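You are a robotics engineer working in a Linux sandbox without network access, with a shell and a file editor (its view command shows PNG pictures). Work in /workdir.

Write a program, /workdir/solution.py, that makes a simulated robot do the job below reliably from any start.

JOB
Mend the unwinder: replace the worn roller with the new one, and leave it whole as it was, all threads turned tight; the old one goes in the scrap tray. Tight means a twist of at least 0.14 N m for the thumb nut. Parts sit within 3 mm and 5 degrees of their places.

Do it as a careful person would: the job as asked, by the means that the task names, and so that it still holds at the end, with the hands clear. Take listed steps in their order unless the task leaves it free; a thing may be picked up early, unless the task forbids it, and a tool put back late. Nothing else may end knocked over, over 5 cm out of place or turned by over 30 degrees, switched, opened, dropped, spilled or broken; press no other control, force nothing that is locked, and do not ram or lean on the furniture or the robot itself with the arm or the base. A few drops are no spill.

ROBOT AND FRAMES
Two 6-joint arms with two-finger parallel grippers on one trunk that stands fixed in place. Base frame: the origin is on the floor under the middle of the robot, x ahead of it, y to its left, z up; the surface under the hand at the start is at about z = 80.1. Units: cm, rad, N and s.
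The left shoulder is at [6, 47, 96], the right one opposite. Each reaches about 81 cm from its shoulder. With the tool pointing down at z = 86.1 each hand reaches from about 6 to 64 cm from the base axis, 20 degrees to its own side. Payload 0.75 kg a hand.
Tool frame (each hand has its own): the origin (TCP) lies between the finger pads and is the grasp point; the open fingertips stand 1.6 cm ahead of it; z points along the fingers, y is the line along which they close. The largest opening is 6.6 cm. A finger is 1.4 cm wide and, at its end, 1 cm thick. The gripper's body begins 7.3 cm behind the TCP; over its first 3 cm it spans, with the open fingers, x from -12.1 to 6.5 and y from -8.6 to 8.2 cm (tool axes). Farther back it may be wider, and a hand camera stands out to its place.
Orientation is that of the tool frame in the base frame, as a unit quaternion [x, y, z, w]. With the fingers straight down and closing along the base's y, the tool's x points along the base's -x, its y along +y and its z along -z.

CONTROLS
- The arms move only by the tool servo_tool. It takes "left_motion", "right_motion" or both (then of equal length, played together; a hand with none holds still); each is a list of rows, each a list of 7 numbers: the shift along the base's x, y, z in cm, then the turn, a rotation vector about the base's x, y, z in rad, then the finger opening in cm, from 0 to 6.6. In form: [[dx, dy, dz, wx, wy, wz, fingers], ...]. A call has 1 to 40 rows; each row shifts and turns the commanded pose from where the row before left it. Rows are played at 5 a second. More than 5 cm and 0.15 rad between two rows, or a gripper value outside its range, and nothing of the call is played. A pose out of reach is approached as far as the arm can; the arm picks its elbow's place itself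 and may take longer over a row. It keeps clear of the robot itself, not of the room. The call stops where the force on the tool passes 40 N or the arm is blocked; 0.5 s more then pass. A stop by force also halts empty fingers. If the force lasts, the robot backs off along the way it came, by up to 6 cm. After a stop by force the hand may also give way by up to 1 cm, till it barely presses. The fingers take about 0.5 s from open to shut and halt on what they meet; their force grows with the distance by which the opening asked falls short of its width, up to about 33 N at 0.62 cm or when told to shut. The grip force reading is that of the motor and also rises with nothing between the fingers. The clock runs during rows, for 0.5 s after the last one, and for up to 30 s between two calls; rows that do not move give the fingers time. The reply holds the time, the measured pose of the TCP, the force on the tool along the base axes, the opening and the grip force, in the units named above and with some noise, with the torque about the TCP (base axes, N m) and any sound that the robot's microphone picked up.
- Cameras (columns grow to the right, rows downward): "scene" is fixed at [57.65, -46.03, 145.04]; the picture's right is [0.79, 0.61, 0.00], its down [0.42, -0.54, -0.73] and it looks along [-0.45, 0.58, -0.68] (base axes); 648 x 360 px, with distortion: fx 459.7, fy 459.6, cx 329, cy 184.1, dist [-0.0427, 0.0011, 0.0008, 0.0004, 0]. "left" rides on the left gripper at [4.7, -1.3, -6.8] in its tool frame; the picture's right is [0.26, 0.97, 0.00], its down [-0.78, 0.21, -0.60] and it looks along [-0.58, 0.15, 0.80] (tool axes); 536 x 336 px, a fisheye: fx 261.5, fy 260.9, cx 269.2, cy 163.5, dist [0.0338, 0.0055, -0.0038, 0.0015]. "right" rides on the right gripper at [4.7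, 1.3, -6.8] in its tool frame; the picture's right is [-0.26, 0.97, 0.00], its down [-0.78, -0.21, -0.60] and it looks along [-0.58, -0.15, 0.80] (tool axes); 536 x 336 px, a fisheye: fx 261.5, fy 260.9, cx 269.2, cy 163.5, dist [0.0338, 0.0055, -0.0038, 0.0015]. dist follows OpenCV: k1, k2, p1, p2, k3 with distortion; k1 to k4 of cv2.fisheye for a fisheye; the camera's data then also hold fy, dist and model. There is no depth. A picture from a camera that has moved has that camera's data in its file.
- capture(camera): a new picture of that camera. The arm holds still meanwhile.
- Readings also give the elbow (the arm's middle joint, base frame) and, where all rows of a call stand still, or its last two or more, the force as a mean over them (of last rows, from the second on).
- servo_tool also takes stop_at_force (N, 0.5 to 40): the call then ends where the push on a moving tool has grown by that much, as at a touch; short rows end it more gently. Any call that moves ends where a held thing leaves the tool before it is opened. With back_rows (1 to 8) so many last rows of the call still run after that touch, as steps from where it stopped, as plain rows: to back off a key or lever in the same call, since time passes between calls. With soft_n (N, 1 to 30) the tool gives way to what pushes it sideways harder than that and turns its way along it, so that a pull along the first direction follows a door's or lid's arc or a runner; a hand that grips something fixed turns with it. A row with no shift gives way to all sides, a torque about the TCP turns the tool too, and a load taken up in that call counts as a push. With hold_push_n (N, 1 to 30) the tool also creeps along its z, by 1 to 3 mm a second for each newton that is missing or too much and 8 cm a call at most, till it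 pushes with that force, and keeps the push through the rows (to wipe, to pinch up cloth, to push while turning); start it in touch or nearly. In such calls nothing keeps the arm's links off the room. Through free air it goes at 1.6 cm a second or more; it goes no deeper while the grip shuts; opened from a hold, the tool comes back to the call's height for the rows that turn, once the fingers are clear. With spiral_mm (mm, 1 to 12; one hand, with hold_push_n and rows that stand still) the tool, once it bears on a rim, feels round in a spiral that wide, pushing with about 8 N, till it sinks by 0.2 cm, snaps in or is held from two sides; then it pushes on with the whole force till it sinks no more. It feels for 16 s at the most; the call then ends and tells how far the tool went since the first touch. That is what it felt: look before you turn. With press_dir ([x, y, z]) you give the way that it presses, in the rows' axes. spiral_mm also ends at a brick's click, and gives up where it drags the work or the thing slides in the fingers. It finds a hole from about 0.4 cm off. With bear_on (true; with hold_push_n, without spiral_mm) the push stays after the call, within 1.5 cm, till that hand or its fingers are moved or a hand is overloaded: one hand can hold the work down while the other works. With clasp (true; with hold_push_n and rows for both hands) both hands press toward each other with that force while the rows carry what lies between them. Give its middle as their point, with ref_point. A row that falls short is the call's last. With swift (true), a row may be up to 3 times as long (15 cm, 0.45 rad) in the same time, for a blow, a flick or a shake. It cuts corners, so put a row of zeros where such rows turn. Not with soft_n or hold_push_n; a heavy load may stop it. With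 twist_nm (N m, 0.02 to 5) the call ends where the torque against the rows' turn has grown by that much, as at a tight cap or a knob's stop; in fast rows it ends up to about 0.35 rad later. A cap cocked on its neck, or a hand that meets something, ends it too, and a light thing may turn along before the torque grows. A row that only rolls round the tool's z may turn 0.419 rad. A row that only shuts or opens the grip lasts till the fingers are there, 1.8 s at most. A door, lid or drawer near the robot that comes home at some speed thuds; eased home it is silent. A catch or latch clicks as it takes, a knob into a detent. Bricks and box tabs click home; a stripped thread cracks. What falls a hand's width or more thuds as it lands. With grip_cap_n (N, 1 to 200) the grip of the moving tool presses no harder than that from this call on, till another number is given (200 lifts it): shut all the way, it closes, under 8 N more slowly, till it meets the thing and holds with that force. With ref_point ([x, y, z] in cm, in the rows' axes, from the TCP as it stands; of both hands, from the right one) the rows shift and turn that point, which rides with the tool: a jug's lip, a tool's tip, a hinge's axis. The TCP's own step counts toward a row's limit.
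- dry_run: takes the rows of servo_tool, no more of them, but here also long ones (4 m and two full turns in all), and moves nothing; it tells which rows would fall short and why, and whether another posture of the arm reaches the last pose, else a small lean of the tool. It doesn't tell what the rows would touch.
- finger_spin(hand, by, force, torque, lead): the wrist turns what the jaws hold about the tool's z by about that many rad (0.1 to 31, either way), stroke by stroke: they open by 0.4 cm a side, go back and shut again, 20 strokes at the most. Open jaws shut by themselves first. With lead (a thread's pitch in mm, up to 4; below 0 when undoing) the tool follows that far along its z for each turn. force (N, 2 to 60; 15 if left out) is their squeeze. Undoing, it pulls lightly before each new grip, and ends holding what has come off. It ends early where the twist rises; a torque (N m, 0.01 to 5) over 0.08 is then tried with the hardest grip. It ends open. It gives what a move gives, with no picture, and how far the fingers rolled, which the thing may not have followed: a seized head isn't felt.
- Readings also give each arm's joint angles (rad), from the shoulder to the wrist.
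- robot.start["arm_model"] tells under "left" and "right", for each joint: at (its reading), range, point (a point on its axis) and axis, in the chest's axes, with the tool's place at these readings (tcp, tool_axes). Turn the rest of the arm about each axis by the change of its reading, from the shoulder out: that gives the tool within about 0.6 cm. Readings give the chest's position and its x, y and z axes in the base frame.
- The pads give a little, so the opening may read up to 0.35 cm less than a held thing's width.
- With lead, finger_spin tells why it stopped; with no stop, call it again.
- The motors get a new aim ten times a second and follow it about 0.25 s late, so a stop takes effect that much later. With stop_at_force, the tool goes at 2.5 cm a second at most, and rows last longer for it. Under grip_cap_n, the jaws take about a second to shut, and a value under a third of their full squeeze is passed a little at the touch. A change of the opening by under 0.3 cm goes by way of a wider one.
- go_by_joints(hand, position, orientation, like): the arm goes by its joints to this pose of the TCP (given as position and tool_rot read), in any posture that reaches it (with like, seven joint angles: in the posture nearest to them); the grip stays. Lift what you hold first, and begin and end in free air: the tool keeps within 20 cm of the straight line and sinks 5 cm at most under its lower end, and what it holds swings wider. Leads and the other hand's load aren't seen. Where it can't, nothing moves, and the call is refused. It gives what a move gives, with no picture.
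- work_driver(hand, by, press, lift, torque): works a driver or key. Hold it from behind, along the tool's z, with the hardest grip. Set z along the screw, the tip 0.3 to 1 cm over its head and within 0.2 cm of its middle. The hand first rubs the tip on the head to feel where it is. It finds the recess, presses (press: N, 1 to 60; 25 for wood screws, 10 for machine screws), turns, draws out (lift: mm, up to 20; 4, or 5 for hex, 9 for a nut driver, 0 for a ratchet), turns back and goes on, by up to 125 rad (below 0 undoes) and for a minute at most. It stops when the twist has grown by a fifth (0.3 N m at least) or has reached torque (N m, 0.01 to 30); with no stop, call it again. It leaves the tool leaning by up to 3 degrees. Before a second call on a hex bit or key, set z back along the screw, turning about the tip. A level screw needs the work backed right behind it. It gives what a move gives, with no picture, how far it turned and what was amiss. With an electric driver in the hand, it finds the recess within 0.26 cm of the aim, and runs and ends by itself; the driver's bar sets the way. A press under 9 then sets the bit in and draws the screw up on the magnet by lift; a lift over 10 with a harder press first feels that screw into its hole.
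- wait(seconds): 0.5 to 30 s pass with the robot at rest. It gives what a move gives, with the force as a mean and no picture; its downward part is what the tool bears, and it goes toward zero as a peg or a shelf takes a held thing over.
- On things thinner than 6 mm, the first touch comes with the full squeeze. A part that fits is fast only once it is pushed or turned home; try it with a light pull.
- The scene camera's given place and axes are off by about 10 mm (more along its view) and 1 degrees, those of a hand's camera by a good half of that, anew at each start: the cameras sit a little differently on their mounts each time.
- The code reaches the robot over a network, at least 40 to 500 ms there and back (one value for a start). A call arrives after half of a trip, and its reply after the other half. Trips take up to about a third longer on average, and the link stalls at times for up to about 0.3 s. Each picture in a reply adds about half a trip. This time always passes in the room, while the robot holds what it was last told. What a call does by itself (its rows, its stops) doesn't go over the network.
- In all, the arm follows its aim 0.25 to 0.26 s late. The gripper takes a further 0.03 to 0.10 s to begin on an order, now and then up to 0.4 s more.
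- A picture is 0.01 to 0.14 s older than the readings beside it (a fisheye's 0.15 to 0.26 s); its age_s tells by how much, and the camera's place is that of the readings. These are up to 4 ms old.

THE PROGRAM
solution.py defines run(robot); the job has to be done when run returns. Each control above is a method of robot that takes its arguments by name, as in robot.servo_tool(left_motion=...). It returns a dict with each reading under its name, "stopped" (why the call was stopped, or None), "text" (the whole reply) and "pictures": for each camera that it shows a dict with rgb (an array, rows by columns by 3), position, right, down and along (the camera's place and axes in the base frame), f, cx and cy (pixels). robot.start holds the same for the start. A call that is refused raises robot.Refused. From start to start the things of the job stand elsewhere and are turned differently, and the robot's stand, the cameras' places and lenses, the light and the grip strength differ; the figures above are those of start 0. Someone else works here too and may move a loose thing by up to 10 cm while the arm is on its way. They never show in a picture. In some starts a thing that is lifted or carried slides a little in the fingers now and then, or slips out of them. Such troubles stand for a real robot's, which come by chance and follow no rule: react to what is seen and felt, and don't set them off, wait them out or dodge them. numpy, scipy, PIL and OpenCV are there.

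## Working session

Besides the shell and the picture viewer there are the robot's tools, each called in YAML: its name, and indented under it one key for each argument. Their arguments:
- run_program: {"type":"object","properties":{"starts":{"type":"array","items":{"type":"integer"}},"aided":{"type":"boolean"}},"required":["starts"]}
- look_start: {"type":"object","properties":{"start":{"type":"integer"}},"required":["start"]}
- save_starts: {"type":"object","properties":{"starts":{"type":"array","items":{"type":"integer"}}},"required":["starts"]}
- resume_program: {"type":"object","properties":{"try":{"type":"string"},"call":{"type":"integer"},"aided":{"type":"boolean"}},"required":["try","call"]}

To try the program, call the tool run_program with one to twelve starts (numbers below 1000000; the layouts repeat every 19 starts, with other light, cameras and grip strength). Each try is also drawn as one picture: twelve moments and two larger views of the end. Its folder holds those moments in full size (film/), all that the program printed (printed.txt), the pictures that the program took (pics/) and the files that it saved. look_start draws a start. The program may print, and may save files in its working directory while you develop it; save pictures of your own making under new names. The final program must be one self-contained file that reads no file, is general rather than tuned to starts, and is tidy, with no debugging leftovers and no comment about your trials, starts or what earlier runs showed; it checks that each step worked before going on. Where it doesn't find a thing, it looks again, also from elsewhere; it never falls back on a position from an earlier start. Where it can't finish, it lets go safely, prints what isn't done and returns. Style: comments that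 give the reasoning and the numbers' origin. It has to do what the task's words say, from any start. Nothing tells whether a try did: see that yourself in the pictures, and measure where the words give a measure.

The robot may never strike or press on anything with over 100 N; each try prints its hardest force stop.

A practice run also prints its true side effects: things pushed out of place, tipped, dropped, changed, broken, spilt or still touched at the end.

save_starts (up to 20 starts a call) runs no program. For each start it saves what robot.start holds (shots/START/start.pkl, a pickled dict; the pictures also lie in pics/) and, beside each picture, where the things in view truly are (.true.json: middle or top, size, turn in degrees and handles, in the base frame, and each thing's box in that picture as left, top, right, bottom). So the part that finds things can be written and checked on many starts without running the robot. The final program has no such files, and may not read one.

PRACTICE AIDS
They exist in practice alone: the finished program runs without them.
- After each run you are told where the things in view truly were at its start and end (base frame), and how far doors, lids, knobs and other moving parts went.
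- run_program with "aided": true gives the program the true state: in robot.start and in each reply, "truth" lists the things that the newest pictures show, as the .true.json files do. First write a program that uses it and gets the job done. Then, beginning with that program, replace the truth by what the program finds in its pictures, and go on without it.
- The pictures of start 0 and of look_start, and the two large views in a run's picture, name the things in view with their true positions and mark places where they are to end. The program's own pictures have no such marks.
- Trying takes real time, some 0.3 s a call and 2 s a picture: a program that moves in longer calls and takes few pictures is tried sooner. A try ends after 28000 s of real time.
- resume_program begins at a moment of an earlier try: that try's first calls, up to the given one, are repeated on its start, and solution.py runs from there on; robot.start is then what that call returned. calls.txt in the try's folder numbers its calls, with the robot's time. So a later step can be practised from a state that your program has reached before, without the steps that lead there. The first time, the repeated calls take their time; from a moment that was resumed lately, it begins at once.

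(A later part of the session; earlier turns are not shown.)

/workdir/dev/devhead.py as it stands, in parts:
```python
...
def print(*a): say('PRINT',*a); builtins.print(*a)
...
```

run_program:
  starts: [236,237,238,239,240,241,242,243,244,245,246,247]

```text
start 236: the program ran to its end; ended at 676 s after 356 calls; force stops 0; side effects: none; picture: runs/038_start236/film.png
truly, at the start (base frame, cm): new roller middle [37.5, 5.3, 82.0], turned -18.0 degrees; thumb nut middle [39.2, 11.7, 86.8], turned -90.0 degrees; worn roller middle [39.2, 11.7, 84.0], turned -90.0 degrees; scrap tray top [48.0, 1.0, 80.4], turned -90.0 degrees; scrap tray middle [48.0, 1.0, 81.2], turned -90.0 degrees; unwinder middle [41.0, 16.5, 83.7], turned -90.0 degrees; reagent reservoir middle [62.0, 1.5, 81.5], turned -94.0 degrees; read button middle [58.2, 14.8, 81.4], slid to -0.0 (shut 0.0, open 0.4); wash bottle middle [73.5, -2.4, 90.5], turned 110.0 degrees
truly, at the end (base frame, cm): new roller middle [39.0, 11.7, 84.0], turned 12.0 degrees; thumb nut middle [39.1, 11.7, 86.8], turned 46.0 degrees; worn roller middle [48.7, 1.0, 82.4], turned -90.0 degrees; scrap tray top [48.2, 0.8, 80.4], turned -90.0 degrees; unwinder middle [40.9, 16.5, 83.7], turned -90.0 degrees; read button middle [58.2, 14.8, 81.4], slid to -0.0 (shut 0.0, open 0.4)
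truly, parts that move: read button slides from 0 (shut) to 4 (open) mm: -0 at the start, -0 to -0 on the way, -0 at the end; shaker power switch turns from 0 (shut) to 60 (open) degrees: 0 at the start, 0 to 0 on the way, 0 at the end; shaker speed dial turns from 0 (shut) to 300 (open) degrees: 0 at the start, 0 to 0 on the way, 0 at the end; labeller power switch turns from 0 (shut) to 60 (open) degrees: 60 at the start, 60 to 60 on the way, 60 at the end; shaker platform turns from 0 (shut) to 360 (open) degrees: 0 at the start, 0 to 0 on the way, 0 at the end; shaker eccentric turns from 0 (shut) to 360 (open) degrees: -0 at the start, -0 to -0 on the way, -0 at the end
The nut took a twist of 0.46 N m.
Done: the new roller is on, the nut is tight and the worn roller is in the tray.

start 237: the program ran to its end; ended at 681 s after 438 calls; force stops 0; side effects: none; picture: runs/038_start237/film.png
truly, at the start (base frame, cm): new roller middle [25.1, -11.2, 82.0], turned -16.0 degrees; thumb nut middle [29.2, 1.7, 86.8], turned -90.0 degrees; worn roller middle [29.2, 1.7, 84.0], turned -90.0 degrees; scrap tray top [38.0, -9.0, 80.4], turned -90.0 degrees; unwinder middle [31.0, 6.5, 83.7], turned -90.0 degrees; read button middle [48.2, 4.8, 81.4], slid to -0.0 (shut 0.0, open 0.4); scrap tray middle [38.0, -9.0, 81.2], turned -90.0 degrees; reagent reservoir middle [52.0, -8.5, 81.5], turned -94.0 degrees; well plate lid middle [52.0, 38.8, 81.7], turned -93.0 degrees; six-well plate middle [52.0, 38.8, 81.0], turned -93.0 degrees; wash bottle middle [63.5, -12.4, 90.5], turned 110.0 degrees; shaker power switch middle [67.4, 6.8, 86.1], turned to 0.0 degrees (shut 0.0, open 60.0); lab beaker middle [69.5, 16.5, 84.7], turned -90.0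 degrees; barcode label middle [66.9, 22.6, 80.6], turned 1.0 degrees; shaker speed dial middle [67.4, -4.6, 86.1], turned to 0.0 degrees (shut 0.0, open 300.0)
truly, at the end (base frame, cm): new roller middle [28.8, 1.9, 84.0], turned -15.0 degrees; thumb nut middle [28.8, 1.9, 86.8], turned 14.0 degrees; worn roller middle [38.4, -8.7, 82.4], turned -106.0 degrees; scrap tray top [38.1, -8.8, 80.4], turned -90.0 degrees; unwinder middle [30.7, 6.6, 83.7], turned -92.0 degrees; scrap tray middle [38.1, -8.8, 81.2], turned -90.0 degrees; well plate lid middle [52.0, 38.8, 81.7], turned -93.0 degrees; six-well plate middle [52.0, 38.8, 81.0], turned -93.0 degrees; read button middle [48.2, 4.8, 81.4], slid to -0.0 (shut 0.0, open 0.4); reagent reservoir middle [52.0, -8.5, 81.5], turned -94.0 degrees
truly, parts that move: read button slides from 0 (shut) to 4 (open) mm: -0 at the start, -0 to -0 on the way, -0 at the end; shaker power switch turns from 0 (shut) to 60 (open) degrees: 0 at the start, 0 to 0 on the way, 0 at the end; shaker speed dial turns from 0 (shut) to 300 (open) degrees: 0 at the start, 0 to 0 on the way, 0 at the end; labeller power switch turns from 0 (shut) to 60 (open) degrees: 60 at the start, 60 to 60 on the way, 60 at the end; shaker platform turns from 0 (shut) to 360 (open) degrees: 0 at the start, 0 to 0 on the way, 0 at the end
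The nut took a twist of 0.45 N m.
Done: the new roller is on, the nut is tight and the worn roller is in the tray.

start 238: the program ran to its end; ended at 660 s after 388 calls; force stops 0; side effects: none; picture: runs/038_start238/film.png
truly, at the start (base frame, cm): new roller middle [31.0, -8.9, 82.0], turned -125.0 degrees; thumb nut middle [34.2, 1.7, 86.8], turned -90.0 degrees; worn roller middle [34.2, 1.7, 84.0], turned -90.0 degrees; scrap tray top [40.9, -8.1, 80.4], turned -19.0 degrees; unwinder middle [36.0, 6.5, 83.7], turned -90.0 degrees; read button middle [53.2, 4.8, 81.4], slid to -0.0 (shut 0.0, open 0.4); scrap tray middle [40.9, -8.1, 81.2], turned -19.0 degrees; reagent reservoir middle [57.0, -8.5, 81.5], turned -94.0 degrees; shaker power switch middle [72.4, 6.8, 86.1], turned to 0.0 degrees (shut 0.0, open 60.0); well plate lid middle [57.0, 38.8, 81.7], turned -93.0 degrees; wash bottle middle [68.5, -12.4, 90.5], turned 110.0 degrees; six-well plate middle [57.0, 38.8, 81.0], turned -93.0 degrees; shaker speed dial middle [72.4, -4.6, 86.1], turned to 0.0 degrees (shut 0.0, open 300.0); lab beaker middle [74.5, 16.5, 84.7], turned -90.0 degrees
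truly, at the end (base frame, cm): new roller middle [33.7, 1.8, 84.0], turned -116.0 degrees; thumb nut middle [33.7, 1.8, 86.8], turned 107.0 degrees; worn roller middle [40.6, -8.0, 82.4], turned -107.0 degrees; scrap tray top [41.0, -8.0, 80.4], turned -18.0 degrees; unwinder middle [35.7, 6.6, 83.7], turned -92.0 degrees; scrap tray middle [41.0, -8.0, 81.2], turned -18.0 degrees; well plate lid middle [57.0, 38.8, 81.7], turned -93.0 degrees; six-well plate middle [57.0, 38.8, 81.0], turned -93.0 degrees; labeller power switch middle [57.8, 49.9, 83.9], turned to 60.0 degrees (shut 0.0, open 60.0)
truly, parts that move: read button slides from 0 (shut) to 4 (open) mm: -0 at the start, -0 to -0 on the way, -0 at the end; shaker power switch turns from 0 (shut) to 60 (open) degrees: 0 at the start, 0 to 0 on the way, 0 at the end; shaker speed dial turns from 0 (shut) to 300 (open) degrees: 0 at the start, 0 to 0 on the way, 0 at the end; labeller power switch turns from 0 (shut) to 60 (open) degrees: 60 at the start, 60 to 60 on the way, 60 at the end; shaker platform turns from 0 (shut) to 360 (open) degrees: 0 at the start, 0 to 0 on the way, 0 at the end
the new roller isn't where it was; trying again
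The nut took a twist of 0.48 N m.
Done: the new roller is on, the nut is tight and the worn roller is in the tray.

start 239: the program ran to its end; ended at 679 s after 425 calls; force stops 0; side effects: none; picture: runs/038_start239/film.png
truly, at the start (base frame, cm): new roller middle [23.1, -6.3, 82.0], turned 100.0 degrees; thumb nut middle [29.2, 1.7, 86.8], turned -90.0 degrees; worn roller middle [29.2, 1.7, 84.0], turned -90.0 degrees; scrap tray top [33.7, -9.5, 80.4], turned 71.0 degrees; scrap tray middle [33.7, -9.5, 81.2], turned 71.0 degrees; unwinder middle [31.0, 6.5, 83.7], turned -90.0 degrees; reagent reservoir middle [52.0, -8.5, 81.5], turned -94.0 degrees; read button middle [48.2, 4.8, 81.4], slid to -0.0 (shut 0.0, open 0.4); wash bottle middle [63.5, -12.4, 90.5], turned 110.0 degrees
truly, at the end (base frame, cm): new roller middle [28.9, 1.8, 84.0], turned 140.0 degrees; thumb nut middle [28.9, 1.8, 86.8], turned 40.0 degrees; worn roller middle [33.9, -9.5, 82.4], turned -103.0 degrees; scrap tray top [33.8, -9.4, 80.4], turned 71.0 degrees; unwinder middle [30.8, 6.6, 83.7], turned -91.0 degrees; scrap tray middle [33.8, -9.4, 81.2], turned 71.0 degrees; read button middle [48.2, 4.8, 81.4], slid to -0.0 (shut 0.0, open 0.4); reagent reservoir middle [52.0, -8.5, 81.5], turned -94.0 degrees
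truly, parts that move: read button slides from 0 (shut) to 4 (open) mm: -0 at the start, -0 to -0 on the way, -0 at the end; shaker power switch turns from 0 (shut) to 60 (open) degrees: 0 at the start, 0 to 0 on the way, 0 at the end; shaker speed dial turns from 0 (shut) to 300 (open) degrees: 0 at the start, 0 to 0 on the way, 0 at the end; labeller power switch turns from 0 (shut) to 60 (open) degrees: 60 at the start, 60 to 60 on the way, 60 at the end; shaker platform turns from 0 (shut) to 360 (open) degrees: 0 at the start, 0 to 0 on the way, 0 at the end
The nut took a twist of 0.39 N m.
Done: the new roller is on, the nut is tight and the worn roller is in the tray.

start 240: the program ran to its end; ended at 672 s after 397 calls; force stops 0; side effects: none; picture: runs/038_start240/film.png
truly, at the start (base frame, cm): new roller middle [57.8, 11.2, 82.0], turned -165.0 degrees; thumb nut middle [44.2, 6.7, 86.8], turned -90.0 degrees; worn roller middle [44.2, 6.7, 84.0], turned -90.0 degrees; scrap tray top [44.9, -6.1, 80.4], turned -47.0 degrees; unwinder middle [46.0, 11.5, 83.7], turned -90.0 degrees; scrap tray middle [44.9, -6.1, 81.2], turned -47.0 degrees; read button middle [63.2, 9.8, 81.4], slid to -0.0 (shut 0.0, open 0.4); reagent reservoir middle [67.0, -3.5, 81.5], turned -94.0 degrees; well plate lid middle [67.0, 43.8, 81.7], turned -93.0 degrees; six-well plate middle [67.0, 43.8, 81.0], turned -93.0 degrees
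truly, at the end (base frame, cm): new roller middle [44.2, 6.6, 84.0], turned -177.0 degrees; thumb nut middle [44.2, 6.6, 86.8], turned 95.0 degrees; worn roller middle [44.4, -5.9, 82.4], turned -96.0 degrees; scrap tray top [45.0, -6.3, 80.4], turned -47.0 degrees; unwinder middle [46.0, 11.4, 83.7], turned -90.0 degrees; scrap tray middle [45.0, -6.3, 81.2], turned -47.0 degrees
truly, parts that move: read button slides from 0 (shut) to 4 (open) mm: -0 at the start, -0 to -0 on the way, -0 at the end; shaker power switch turns from 0 (shut) to 60 (open) degrees: 0 at the start, 0 to 0 on the way, 0 at the end; shaker speed dial turns from 0 (shut) to 300 (open) degrees: 0 at the start, 0 to 0 on the way, 0 at the end; labeller power switch turns from 0 (shut) to 60 (open) degrees: 60 at the start, 60 to 60 on the way, 60 at the end; shaker platform turns from 0 (shut) to 360 (open) degrees: 0 at the start, 0 to 0 on the way, 0 at the end; shaker eccentric turns from 0 (shut) to 360 (open) degrees: -0 at the start, -0 to -0 on the way, -0 at the end
The nut took a twist of 0.37 N m.
Done: the new roller is on, the nut is tight and the worn roller is in the tray.

start 241: the program ran to its end; ended at 879 s after 411 calls; force stops 0; side effects: none; picture: runs/038_start241/film.png
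truly, at the start (base frame, cm): new roller middle [24.8, -10.1, 82.0], turned -14.0 degrees; thumb nut middle [29.2, 1.7, 86.8], turned -90.0 degrees; worn roller middle [29.2, 1.7, 84.0], turned -90.0 degrees; scrap tray top [38.0, -9.0, 80.4], turned -90.0 degrees; unwinder middle [31.0, 6.5, 83.7], turned -90.0 degrees; read button middle [48.2, 4.8, 81.4], slid to -0.0 (shut 0.0, open 0.4); scrap tray middle [38.0, -9.0, 81.2], turned -90.0 degrees; reagent reservoir middle [52.0, -8.5, 81.5], turned -94.0 degrees; wash bottle middle [63.5, -12.4, 90.5], turned 110.0 degrees; shaker power switch middle [67.4, 6.8, 86.1], turned to 0.0 degrees (shut 0.0, open 60.0); well plate lid middle [52.0, 38.8, 81.7], turned -93.0 degrees; six-well plate middle [52.0, 38.8, 81.0], turned -93.0 degrees; shaker speed dial middle [67.4, -4.6, 86.1], turned to 0.0 degrees (shut 0.0, open 300.0); lab beaker middle [69.5, 16.5, 84.7], turned -90.0 degrees; twelve-well plate middle [66.8, 29.0, 81.0], turned -89.0 degrees
truly, at the end (base frame, cm): new roller middle [29.0, 1.5, 84.0], turned -14.0 degrees; thumb nut middle [29.1, 1.5, 86.8], turned 105.0 degrees; worn roller middle [38.3, -8.8, 82.4], turned -105.0 degrees; scrap tray top [38.1, -8.8, 80.4], turned -90.0 degrees; unwinder middle [30.8, 6.3, 83.7], turned -90.0 degrees; scrap tray middle [38.1, -8.8, 81.2], turned -90.0 degrees; well plate lid middle [52.0, 38.8, 81.7], turned -93.0 degrees; six-well plate middle [52.0, 38.8, 81.0], turned -93.0 degrees; read button middle [48.2, 4.8, 81.4], slid to -0.0 (shut 0.0, open 0.4); reagent reservoir middle [52.0, -8.5, 81.5], turned -94.0 degrees
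truly, parts that move: read button slides from 0 (shut) to 4 (open) mm: -0 at the start, -0 to -0 on the way, -0 at the end; shaker power switch turns from 0 (shut) to 60 (open) degrees: 0 at the start, 0 to 0 on the way, 0 at the end; shaker speed dial turns from 0 (shut) to 300 (open) degrees: 0 at the start, 0 to 0 on the way, 0 at the end; labeller power switch turns from 0 (shut) to 60 (open) degrees: 60 at the start, 60 to 60 on the way, 60 at the end; shaker platform turns from 0 (shut) to 360 (open) degrees: 0 at the start, 0 to 0 on the way, 0 at the end
The nut took a twist of 0.38 N m.
Done: the new roller is on, the nut is tight and the worn roller is in the tray.

start 242: the program ran to its end; ended at 682 s after 377 calls; force stops 0; side effects: none; picture: runs/038_start242/film.png
truly, at the start (base frame, cm): new roller middle [35.4, 0.2, 82.0], turned 19.0 degrees; thumb nut middle [39.2, 11.7, 86.8], turned -90.0 degrees; worn roller middle [39.2, 11.7, 84.0], turned -90.0 degrees; scrap tray top [48.0, 1.0, 80.4], turned -90.0 degrees; scrap tray middle [48.0, 1.0, 81.2], turned -90.0 degrees; unwinder middle [41.0, 16.5, 83.7], turned -90.0 degrees; reagent reservoir middle [62.0, 1.5, 81.5], turned -94.0 degrees
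truly, at the end (base frame, cm): new roller middle [39.0, 11.6, 84.0], turned 29.0 degrees; thumb nut middle [39.1, 11.7, 86.8], turned 99.0 degrees; worn roller middle [48.4, 1.1, 82.4], turned -90.0 degrees; scrap tray top [48.2, 0.8, 80.4], turned -90.0 degrees; unwinder middle [40.9, 16.4, 83.7], turned -90.0 degrees; read button middle [58.2, 14.8, 81.4], slid to -0.0 (shut 0.0, open 0.4)
truly, parts that move: read button slides from 0 (shut) to 4 (open) mm: -0 at the start, -0 to -0 on the way, -0 at the end; shaker power switch turns from 0 (shut) to 60 (open) degrees: 0 at the start, 0 to 0 on the way, 0 at the end; shaker speed dial turns from 0 (shut) to 300 (open) degrees: 0 at the start, 0 to 0 on the way, 0 at the end; labeller power switch turns from 0 (shut) to 60 (open) degrees: 60 at the start, 60 to 60 on the way, 60 at the end; shaker platform turns from 0 (shut) to 360 (open) degrees: 0 at the start, 0 to 0 on the way, 0 at the end
The nut took a twist of 0.38 N m.
Done: the new roller is on, the nut is tight and the worn roller is in the tray.

start 243: the program ran to its end; ended at 690 s after 394 calls; force stops 0; side effects: none; picture: runs/038_start243/film.png
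truly, at the start (base frame, cm): new roller middle [34.6, -17.4, 82.0], turned -62.0 degrees; thumb nut middle [34.2, -3.3, 86.8], turned -90.0 degrees; worn roller middle [34.2, -3.3, 84.0], turned -90.0 degrees; scrap tray top [43.0, -14.0, 80.4], turned -90.0 degrees; unwinder middle [36.0, 1.5, 83.7], turned -90.0 degrees; scrap tray middle [43.0, -14.0, 81.2], turned -90.0 degrees; read button middle [53.2, -0.2, 81.4], slid to -0.0 (shut 0.0, open 0.4); reagent reservoir middle [57.0, -13.5, 81.5], turned -94.0 degrees; wash bottle middle [68.5, -17.4, 90.5], turned 110.0 degrees
truly, at the end (base frame, cm): new roller middle [34.0, -3.4, 84.0], turned -56.0 degrees; thumb nut middle [34.1, -3.4, 86.8], turned 104.0 degrees; worn roller middle [43.7, -13.8, 82.4], turned -106.0 degrees; scrap tray top [43.2, -13.9, 80.4], turned -90.0 degrees; scrap tray middle [43.2, -13.9, 81.2], turned -90.0 degrees; unwinder middle [35.9, 1.4, 83.7], turned -91.0 degrees; well plate lid middle [57.0, 33.8, 81.7], turned -93.0 degrees; six-well plate middle [57.0, 33.8, 81.0], turned -93.0 degrees; labeller power switch middle [57.8, 44.9, 83.9], turned to 60.0 degrees (shut 0.0, open 60.0); reagent reservoir middle [57.0, -13.5, 81.5], turned -94.0 degrees
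truly, parts that move: read button slides from 0 (shut) to 4 (open) mm: -0 at the start, -0 to -0 on the way, -0 at the end; labeller power switch turns from 0 (shut) to 60 (open) degrees: 60 at the start, 60 to 60 on the way, 60 at the end; shaker power switch turns from 0 (shut) to 60 (open) degrees: 0 at the start, 0 to 0 on the way, 0 at the end; shaker speed dial turns from 0 (shut) to 300 (open) degrees: 0 at the start, 0 to 0 on the way, 0 at the end; shaker platform turns from 0 (shut) to 360 (open) degrees: 0 at the start, 0 to 0 on the way, 0 at the end
The nut took a twist of 0.40 N m.
Done: the new roller is on, the nut is tight and the worn roller is in the tray.

start 244: the program ran to its end; ended at 754 s after 425 calls; force stops 0; side effects: none; picture: runs/038_start244/film.png
truly, at the start (base frame, cm): new roller middle [39.7, -15.3, 82.0], turned -109.0 degrees; thumb nut middle [44.2, -3.3, 86.8], turned -90.0 degrees; worn roller middle [44.2, -3.3, 84.0], turned -90.0 degrees; scrap tray top [53.0, -14.0, 80.4], turned -90.0 degrees; unwinder middle [46.0, 1.5, 83.7], turned -90.0 degrees; scrap tray middle [53.0, -14.0, 81.2], turned -90.0 degrees; reagent reservoir middle [67.0, -13.5, 81.5], turned -94.0 degrees; read button middle [63.2, -0.2, 81.4], slid to -0.0 (shut 0.0, open 0.4); wash bottle middle [78.5, -17.4, 90.5], turned 110.0 degrees
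truly, at the end (base frame, cm): new roller middle [43.9, -3.5, 84.0], turned -104.0 degrees; thumb nut middle [43.8, -3.5, 86.8], turned 79.0 degrees; worn roller middle [52.8, -14.1, 82.4], turned -104.0 degrees; scrap tray top [53.2, -13.8, 80.4], turned -90.0 degrees; scrap tray middle [53.2, -13.8, 81.2], turned -90.0 degrees; unwinder middle [45.8, 1.3, 83.7], turned -92.0 degrees
truly, parts that move: read button slides from 0 (shut) to 4 (open) mm: -0 at the start, -0 to -0 on the way, -0 at the end; shaker power switch turns from 0 (shut) to 60 (open) degrees: 0 at the start, 0 to 0 on the way, 0 at the end; shaker speed dial turns from 0 (shut) to 300 (open) degrees: 0 at the start, 0 to 0 on the way, 0 at the end; labeller power switch turns from 0 (shut) to 60 (open) degrees: 60 at the start, 60 to 60 on the way, 60 at the end; shaker platform turns from 0 (shut) to 360 (open) degrees: 0 at the start, 0 to 0 on the way, 0 at the end
The nut took a twist of 0.46 N m.
Done: the new roller is on, the nut is tight and the worn roller is in the tray.

start 245: the program ran to its end; ended at 810 s after 410 calls; force stops 0; side effects: none; picture: runs/038_start245/film.png
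truly, at the start (base frame, cm): new roller middle [35.8, -5.0, 82.0], turned 71.0 degrees; thumb nut middle [39.2, 1.7, 86.8], turned -90.0 degrees; worn roller middle [39.2, 1.7, 84.0], turned -90.0 degrees; scrap tray top [48.0, -9.0, 80.4], turned -90.0 degrees; unwinder middle [41.0, 6.5, 83.7], turned -90.0 degrees; scrap tray middle [48.0, -9.0, 81.2], turned -90.0 degrees; read button middle [58.2, 4.8, 81.4], slid to -0.0 (shut 0.0, open 0.4); reagent reservoir middle [62.0, -8.5, 81.5], turned -94.0 degrees; wash bottle middle [73.5, -12.4, 90.5], turned 110.0 degrees; well plate lid middle [62.0, 38.8, 81.7], turned -93.0 degrees
truly, at the end (base frame, cm): new roller middle [38.7, 1.9, 84.0], turned 70.0 degrees; thumb nut middle [38.7, 1.9, 86.8], turned 107.0 degrees; worn roller middle [47.9, -9.5, 82.4], turned -104.0 degrees; scrap tray top [48.1, -8.9, 80.4], turned -90.0 degrees; unwinder middle [40.7, 6.6, 83.7], turned -92.0 degrees; scrap tray middle [48.1, -8.9, 81.2], turned -90.0 degrees; well plate lid middle [62.0, 38.8, 81.7], turned -93.0 degrees; six-well plate middle [62.0, 38.8, 81.0], turned -93.0 degrees
truly, parts that move: read button slides from 0 (shut) to 4 (open) mm: -0 at the start, -0 to -0 on the way, -0 at the end; shaker power switch turns from 0 (shut) to 60 (open) degrees: 0 at the start, 0 to 0 on the way, 0 at the end; shaker speed dial turns from 0 (shut) to 300 (open) degrees: 0 at the start, 0 to 0 on the way, 0 at the end; labeller power switch turns from 0 (shut) to 60 (open) degrees: 60 at the start, 60 to 60 on the way, 60 at the end; shaker platform turns from 0 (shut) to 360 (open) degrees: 0 at the start, 0 to 0 on the way, 0 at the end
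The nut took a twist of 0.40 N m.
Done: the new roller is on, the nut is tight and the worn roller is in the tray.

start 246: the program ran to its end; ended at 727 s after 432 calls; force stops 0; side effects: none; picture: runs/038_start246/film.png
truly, at the start (base frame, cm): new roller middle [43.3, -5.2, 82.0], turned -91.0 degrees; thumb nut middle [44.2, 6.7, 86.8], turned -90.0 degrees; worn roller middle [44.2, 6.7, 84.0], turned -90.0 degrees; scrap tray top [53.0, -4.0, 80.4], turned -90.0 degrees; unwinder middle [46.0, 11.5, 83.7], turned -90.0 degrees; read button middle [63.2, 9.8, 81.4], slid to -0.0 (shut 0.0, open 0.4); scrap tray middle [53.0, -4.0, 81.2], turned -90.0 degrees; well plate lid middle [67.0, 43.8, 81.7], turned -93.0 degrees; six-well plate middle [67.0, 43.8, 81.0], turned -93.0 degrees
truly, at the end (base frame, cm): new roller middle [43.3, 7.1, 84.0], turned -82.0 degrees; thumb nut middle [43.3, 7.1, 86.8], turned 15.0 degrees; worn roller middle [53.0, -3.9, 82.4], turned -101.0 degrees; scrap tray top [53.3, -3.7, 80.4], turned -90.0 degrees; unwinder middle [45.5, 11.8, 83.7], turned -94.0 degrees
truly, parts that move: read button slides from 0 (shut) to 4 (open) mm: -0 at the start, -0 to -0 on the way, -0 at the end; shaker power switch turns from 0 (shut) to 60 (open) degrees: 0 at the start, 0 to 0 on the way, 0 at the end; shaker speed dial turns from 0 (shut) to 300 (open) degrees: 0 at the start, 0 to 0 on the way, 0 at the end; labeller power switch turns from 0 (shut) to 60 (open) degrees: 60 at the start, 60 to 60 on the way, 60 at the end; shaker platform turns from 0 (shut) to 360 (open) degrees: 0 at the start, 0 to 0 on the way, 0 at the end; shaker eccentric turns from 0 (shut) to 360 (open) degrees: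 -0 at the start, -0 to -0 on the way, -0 at the end
The nut took a twist of 0.43 N m.
Done: the new roller is on, the nut is tight and the worn roller is in the tray.

start 247: the program ran to its end; ended at 730 s after 360 calls; force stops 0; side effects: none; picture: runs/038_start247/film.png
truly, at the start (base frame, cm): new roller middle [42.0, 6.6, 82.0], turned -75.0 degrees; thumb nut middle [29.2, -3.3, 86.8], turned -90.0 degrees; worn roller middle [29.2, -3.3, 84.0], turned -90.0 degrees; scrap tray top [27.3, -14.3, 80.4], turned 93.0 degrees; unwinder middle [31.0, 1.5, 83.7], turned -90.0 degrees; scrap tray middle [27.3, -14.3, 81.2], turned 93.0 degrees; read button middle [48.2, -0.2, 81.4], slid to -0.0 (shut 0.0, open 0.4); reagent reservoir middle [52.0, -13.5, 81.5], turned -94.0 degrees; wash bottle middle [63.5, -17.4, 90.5], turned 110.0 degrees; well plate lid middle [52.0, 33.8, 81.7], turned -93.0 degrees; six-well plate middle [52.0, 33.8, 81.0], turned -93.0 degrees; shaker power switch middle [67.4, 1.8, 86.1], turned to 0.0 degrees (shut 0.0, open 60.0); shaker speed dial middle [67.4, -9.6, 86.1], turned to 0.0 degrees (shut 0.0, open 300.0); lab beaker middle [69.5, 11.5, 84.7], turned -90.0 degrees; twelve-well plate middle [66.8, 24.0, 81.0], turned -89.0 degrees
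truly, at the end (base frame, cm): new roller middle [29.1, -3.3, 84.0], turned -93.0 degrees; thumb nut middle [29.1, -3.3, 86.8], turned 102.0 degrees; worn roller middle [27.5, -14.2, 82.4], turned -95.0 degrees; scrap tray top [27.4, -14.2, 80.4], turned 93.0 degrees; scrap tray middle [27.4, -14.2, 81.2], turned 93.0 degrees; unwinder middle [31.0, 1.5, 83.7], turned -90.0 degrees; reagent reservoir middle [52.0, -13.5, 81.5], turned -94.0 degrees
truly, parts that move: read button slides from 0 (shut) to 4 (open) mm: -0 at the start, -0 to -0 on the way, -0 at the end; shaker power switch turns from 0 (shut) to 60 (open) degrees: 0 at the start, 0 to 0 on the way, 0 at the end; shaker speed dial turns from 0 (shut) to 300 (open) degrees: 0 at the start, 0 to 0 on the way, 0 at the end; labeller power switch turns from 0 (shut) to 60 (open) degrees: 60 at the start, 60 to 60 on the way, 60 at the end
The nut took a twist of 0.41 N m.
Done: the new roller is on, the nut is tight and the worn roller is in the tray.
```

View /workdir/runs/038_start240/film.png

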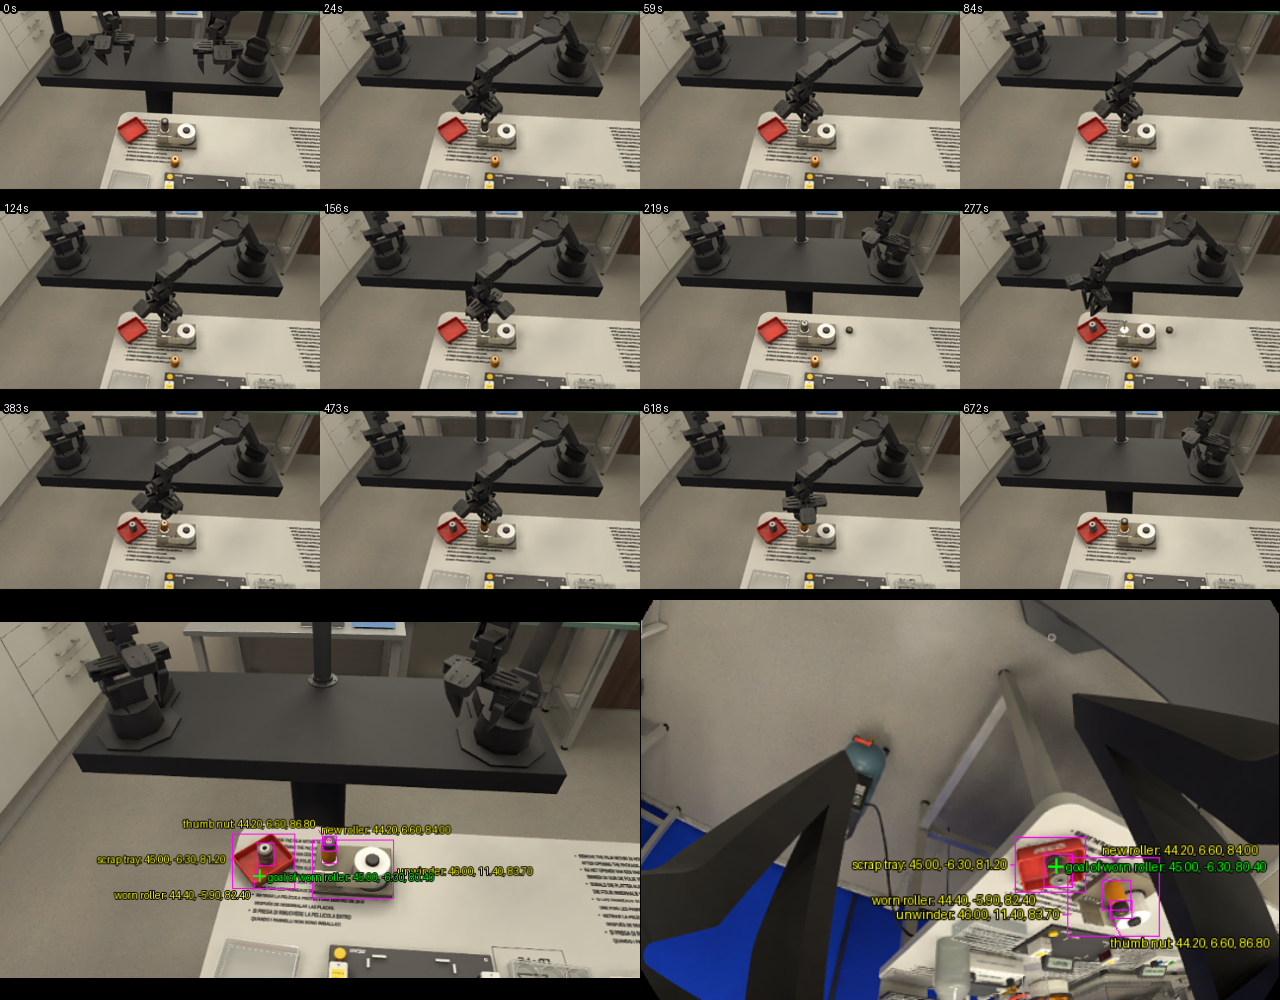

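View /workdir/runs/038_start246/film.png

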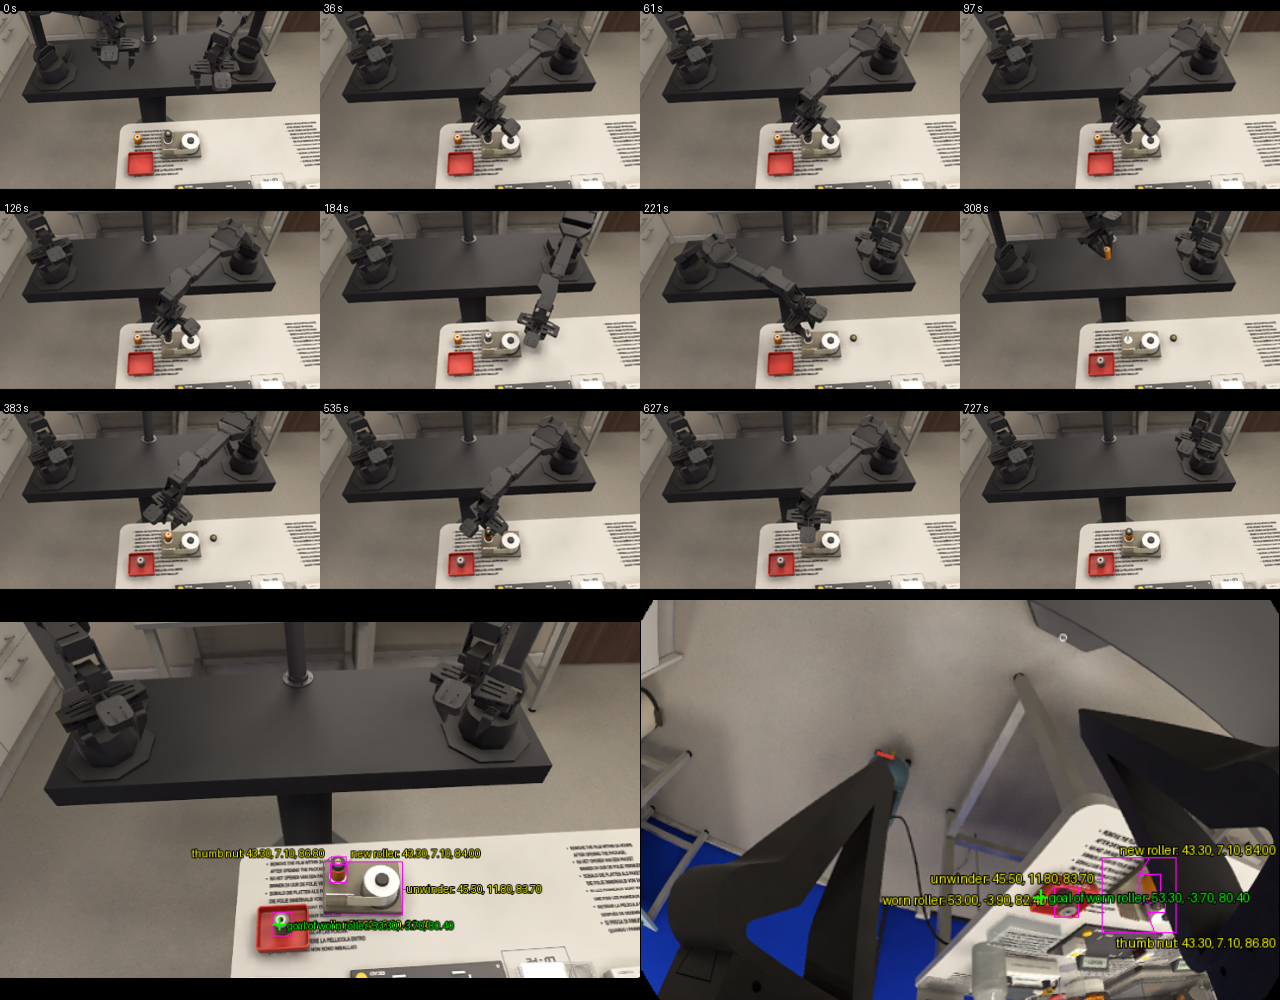

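```bash
cd /workdir; cmp solution.py dev/final_v3.py && cmp solution.py runs/038_start247/solution.py && cmp solution.py runs/037_start224/solution.py && echo same; cat runs/03[78]_*/printed.txt | sed 's/[0-9]\.[0-9]*/X/' | sort | uniq -c; grep -h twist runs/03[78]_*/printed.txt | awk '{print $7}' | sort -n | sed -n '1p;$p'
python - <<'E'
import numpy as np
# start: unwinder at start, unwinder at end, its turn, new roller, nut (true figures from the replies)
D={224:((36,1.5),(35.9,1.3),0,(34.1,-3.4),(34.1,-3.5)),225:((46,1.5),(45.5,.9),-4,(43.4,-3.7),(43.4,-3.7)),
226:((41,6.5),(40.5,6.8),-4,(38.3,2.1),(38.3,2.1)),227:((46,11.5),(45.7,11.6),-2,(43.7,6.8),(43.7,6.8)),
228:((31,1.5),(31,1.4),0,(29.2,-3.4),(29.2,-3.4)),229:((41,1.5),(40.7,1.2),-2,(38.8,-3.5),(38.7,-3.5)),
230:((46,1.5),(45.5,.8),-3,(43.4,-3.9),(43.4,-3.9)),231:((41,1.5),(40.7,1.1),-3,(38.7,-3.7),(38.7,-3.6)),
232:((41,11.5),(40.8,11.6),-2,(38.9,6.8),(38.9,6.8)),233:((41,11.5),(40.8,11.5),-1,(38.9,6.7),(38.9,6.7)),
234:((36,6.5),(35.9,6.4),0,(34.1,1.6),(34.1,1.6)),235:((36,-3.5),(35.9,-3.6),-1,(34.1,-8.4),(34.1,-8.4)),
236:((41,16.5),(40.9,16.5),0,(39,11.7),(39.1,11.7)),237:((31,6.5),(30.7,6.6),-2,(28.8,1.9),(28.8,1.9)),
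238:((36,6.5),(35.7,6.6),-2,(33.7,1.8),(33.7,1.8)),239:((31,6.5),(30.8,6.6),-1,(28.9,1.8),(28.9,1.8)),
240:((46,11.5),(46,11.4),0,(44.2,6.6),(44.2,6.6)),241:((31,6.5),(30.8,6.3),0,(29,1.5),(29.1,1.5)),
242:((41,16.5),(40.9,16.4),0,(39,11.6),(39.1,11.7)),243:((36,1.5),(35.9,1.4),-1,(34,-3.4),(34.1,-3.4)),
244:((46,1.5),(45.8,1.3),-2,(43.9,-3.5),(43.8,-3.5)),245:((41,6.5),(40.7,6.6),-2,(38.7,1.9),(38.7,1.9)),
246:((46,11.5),(45.5,11.8),-4,(43.3,7.1),(43.3,7.1)),247:((31,1.5),(31,1.5),0,(29.1,-3.3),(29.1,-3.3))}
m=[]
for k,(u0,u1,a,r,n) in D.items():
    a=np.radians(a);R=np.array([[np.cos(a),-np.sin(a)],[np.sin(a),np.cos(a)]])
    s=np.array(u1)+R@[-1.8,-4.8]
    m.append((np.linalg.norm(s-r),np.linalg.norm(s-n),np.linalg.norm(np.subtract(u1,u0))))
print('max roller off, nut off, unwinder shift',np.max(m,0).round(2))
E
```

```text
same
     24 Done: the new roller is on, the nut is tight and the worn roller is in the tray.
     24 The nut took a twist of X N m.
      3 the new roller isn't where it was; trying again
      2 the nut isn't where it was; trying again
0.35
0.55
max roller off, nut off, unwinder shift [0.11 0.1  0.86]
```

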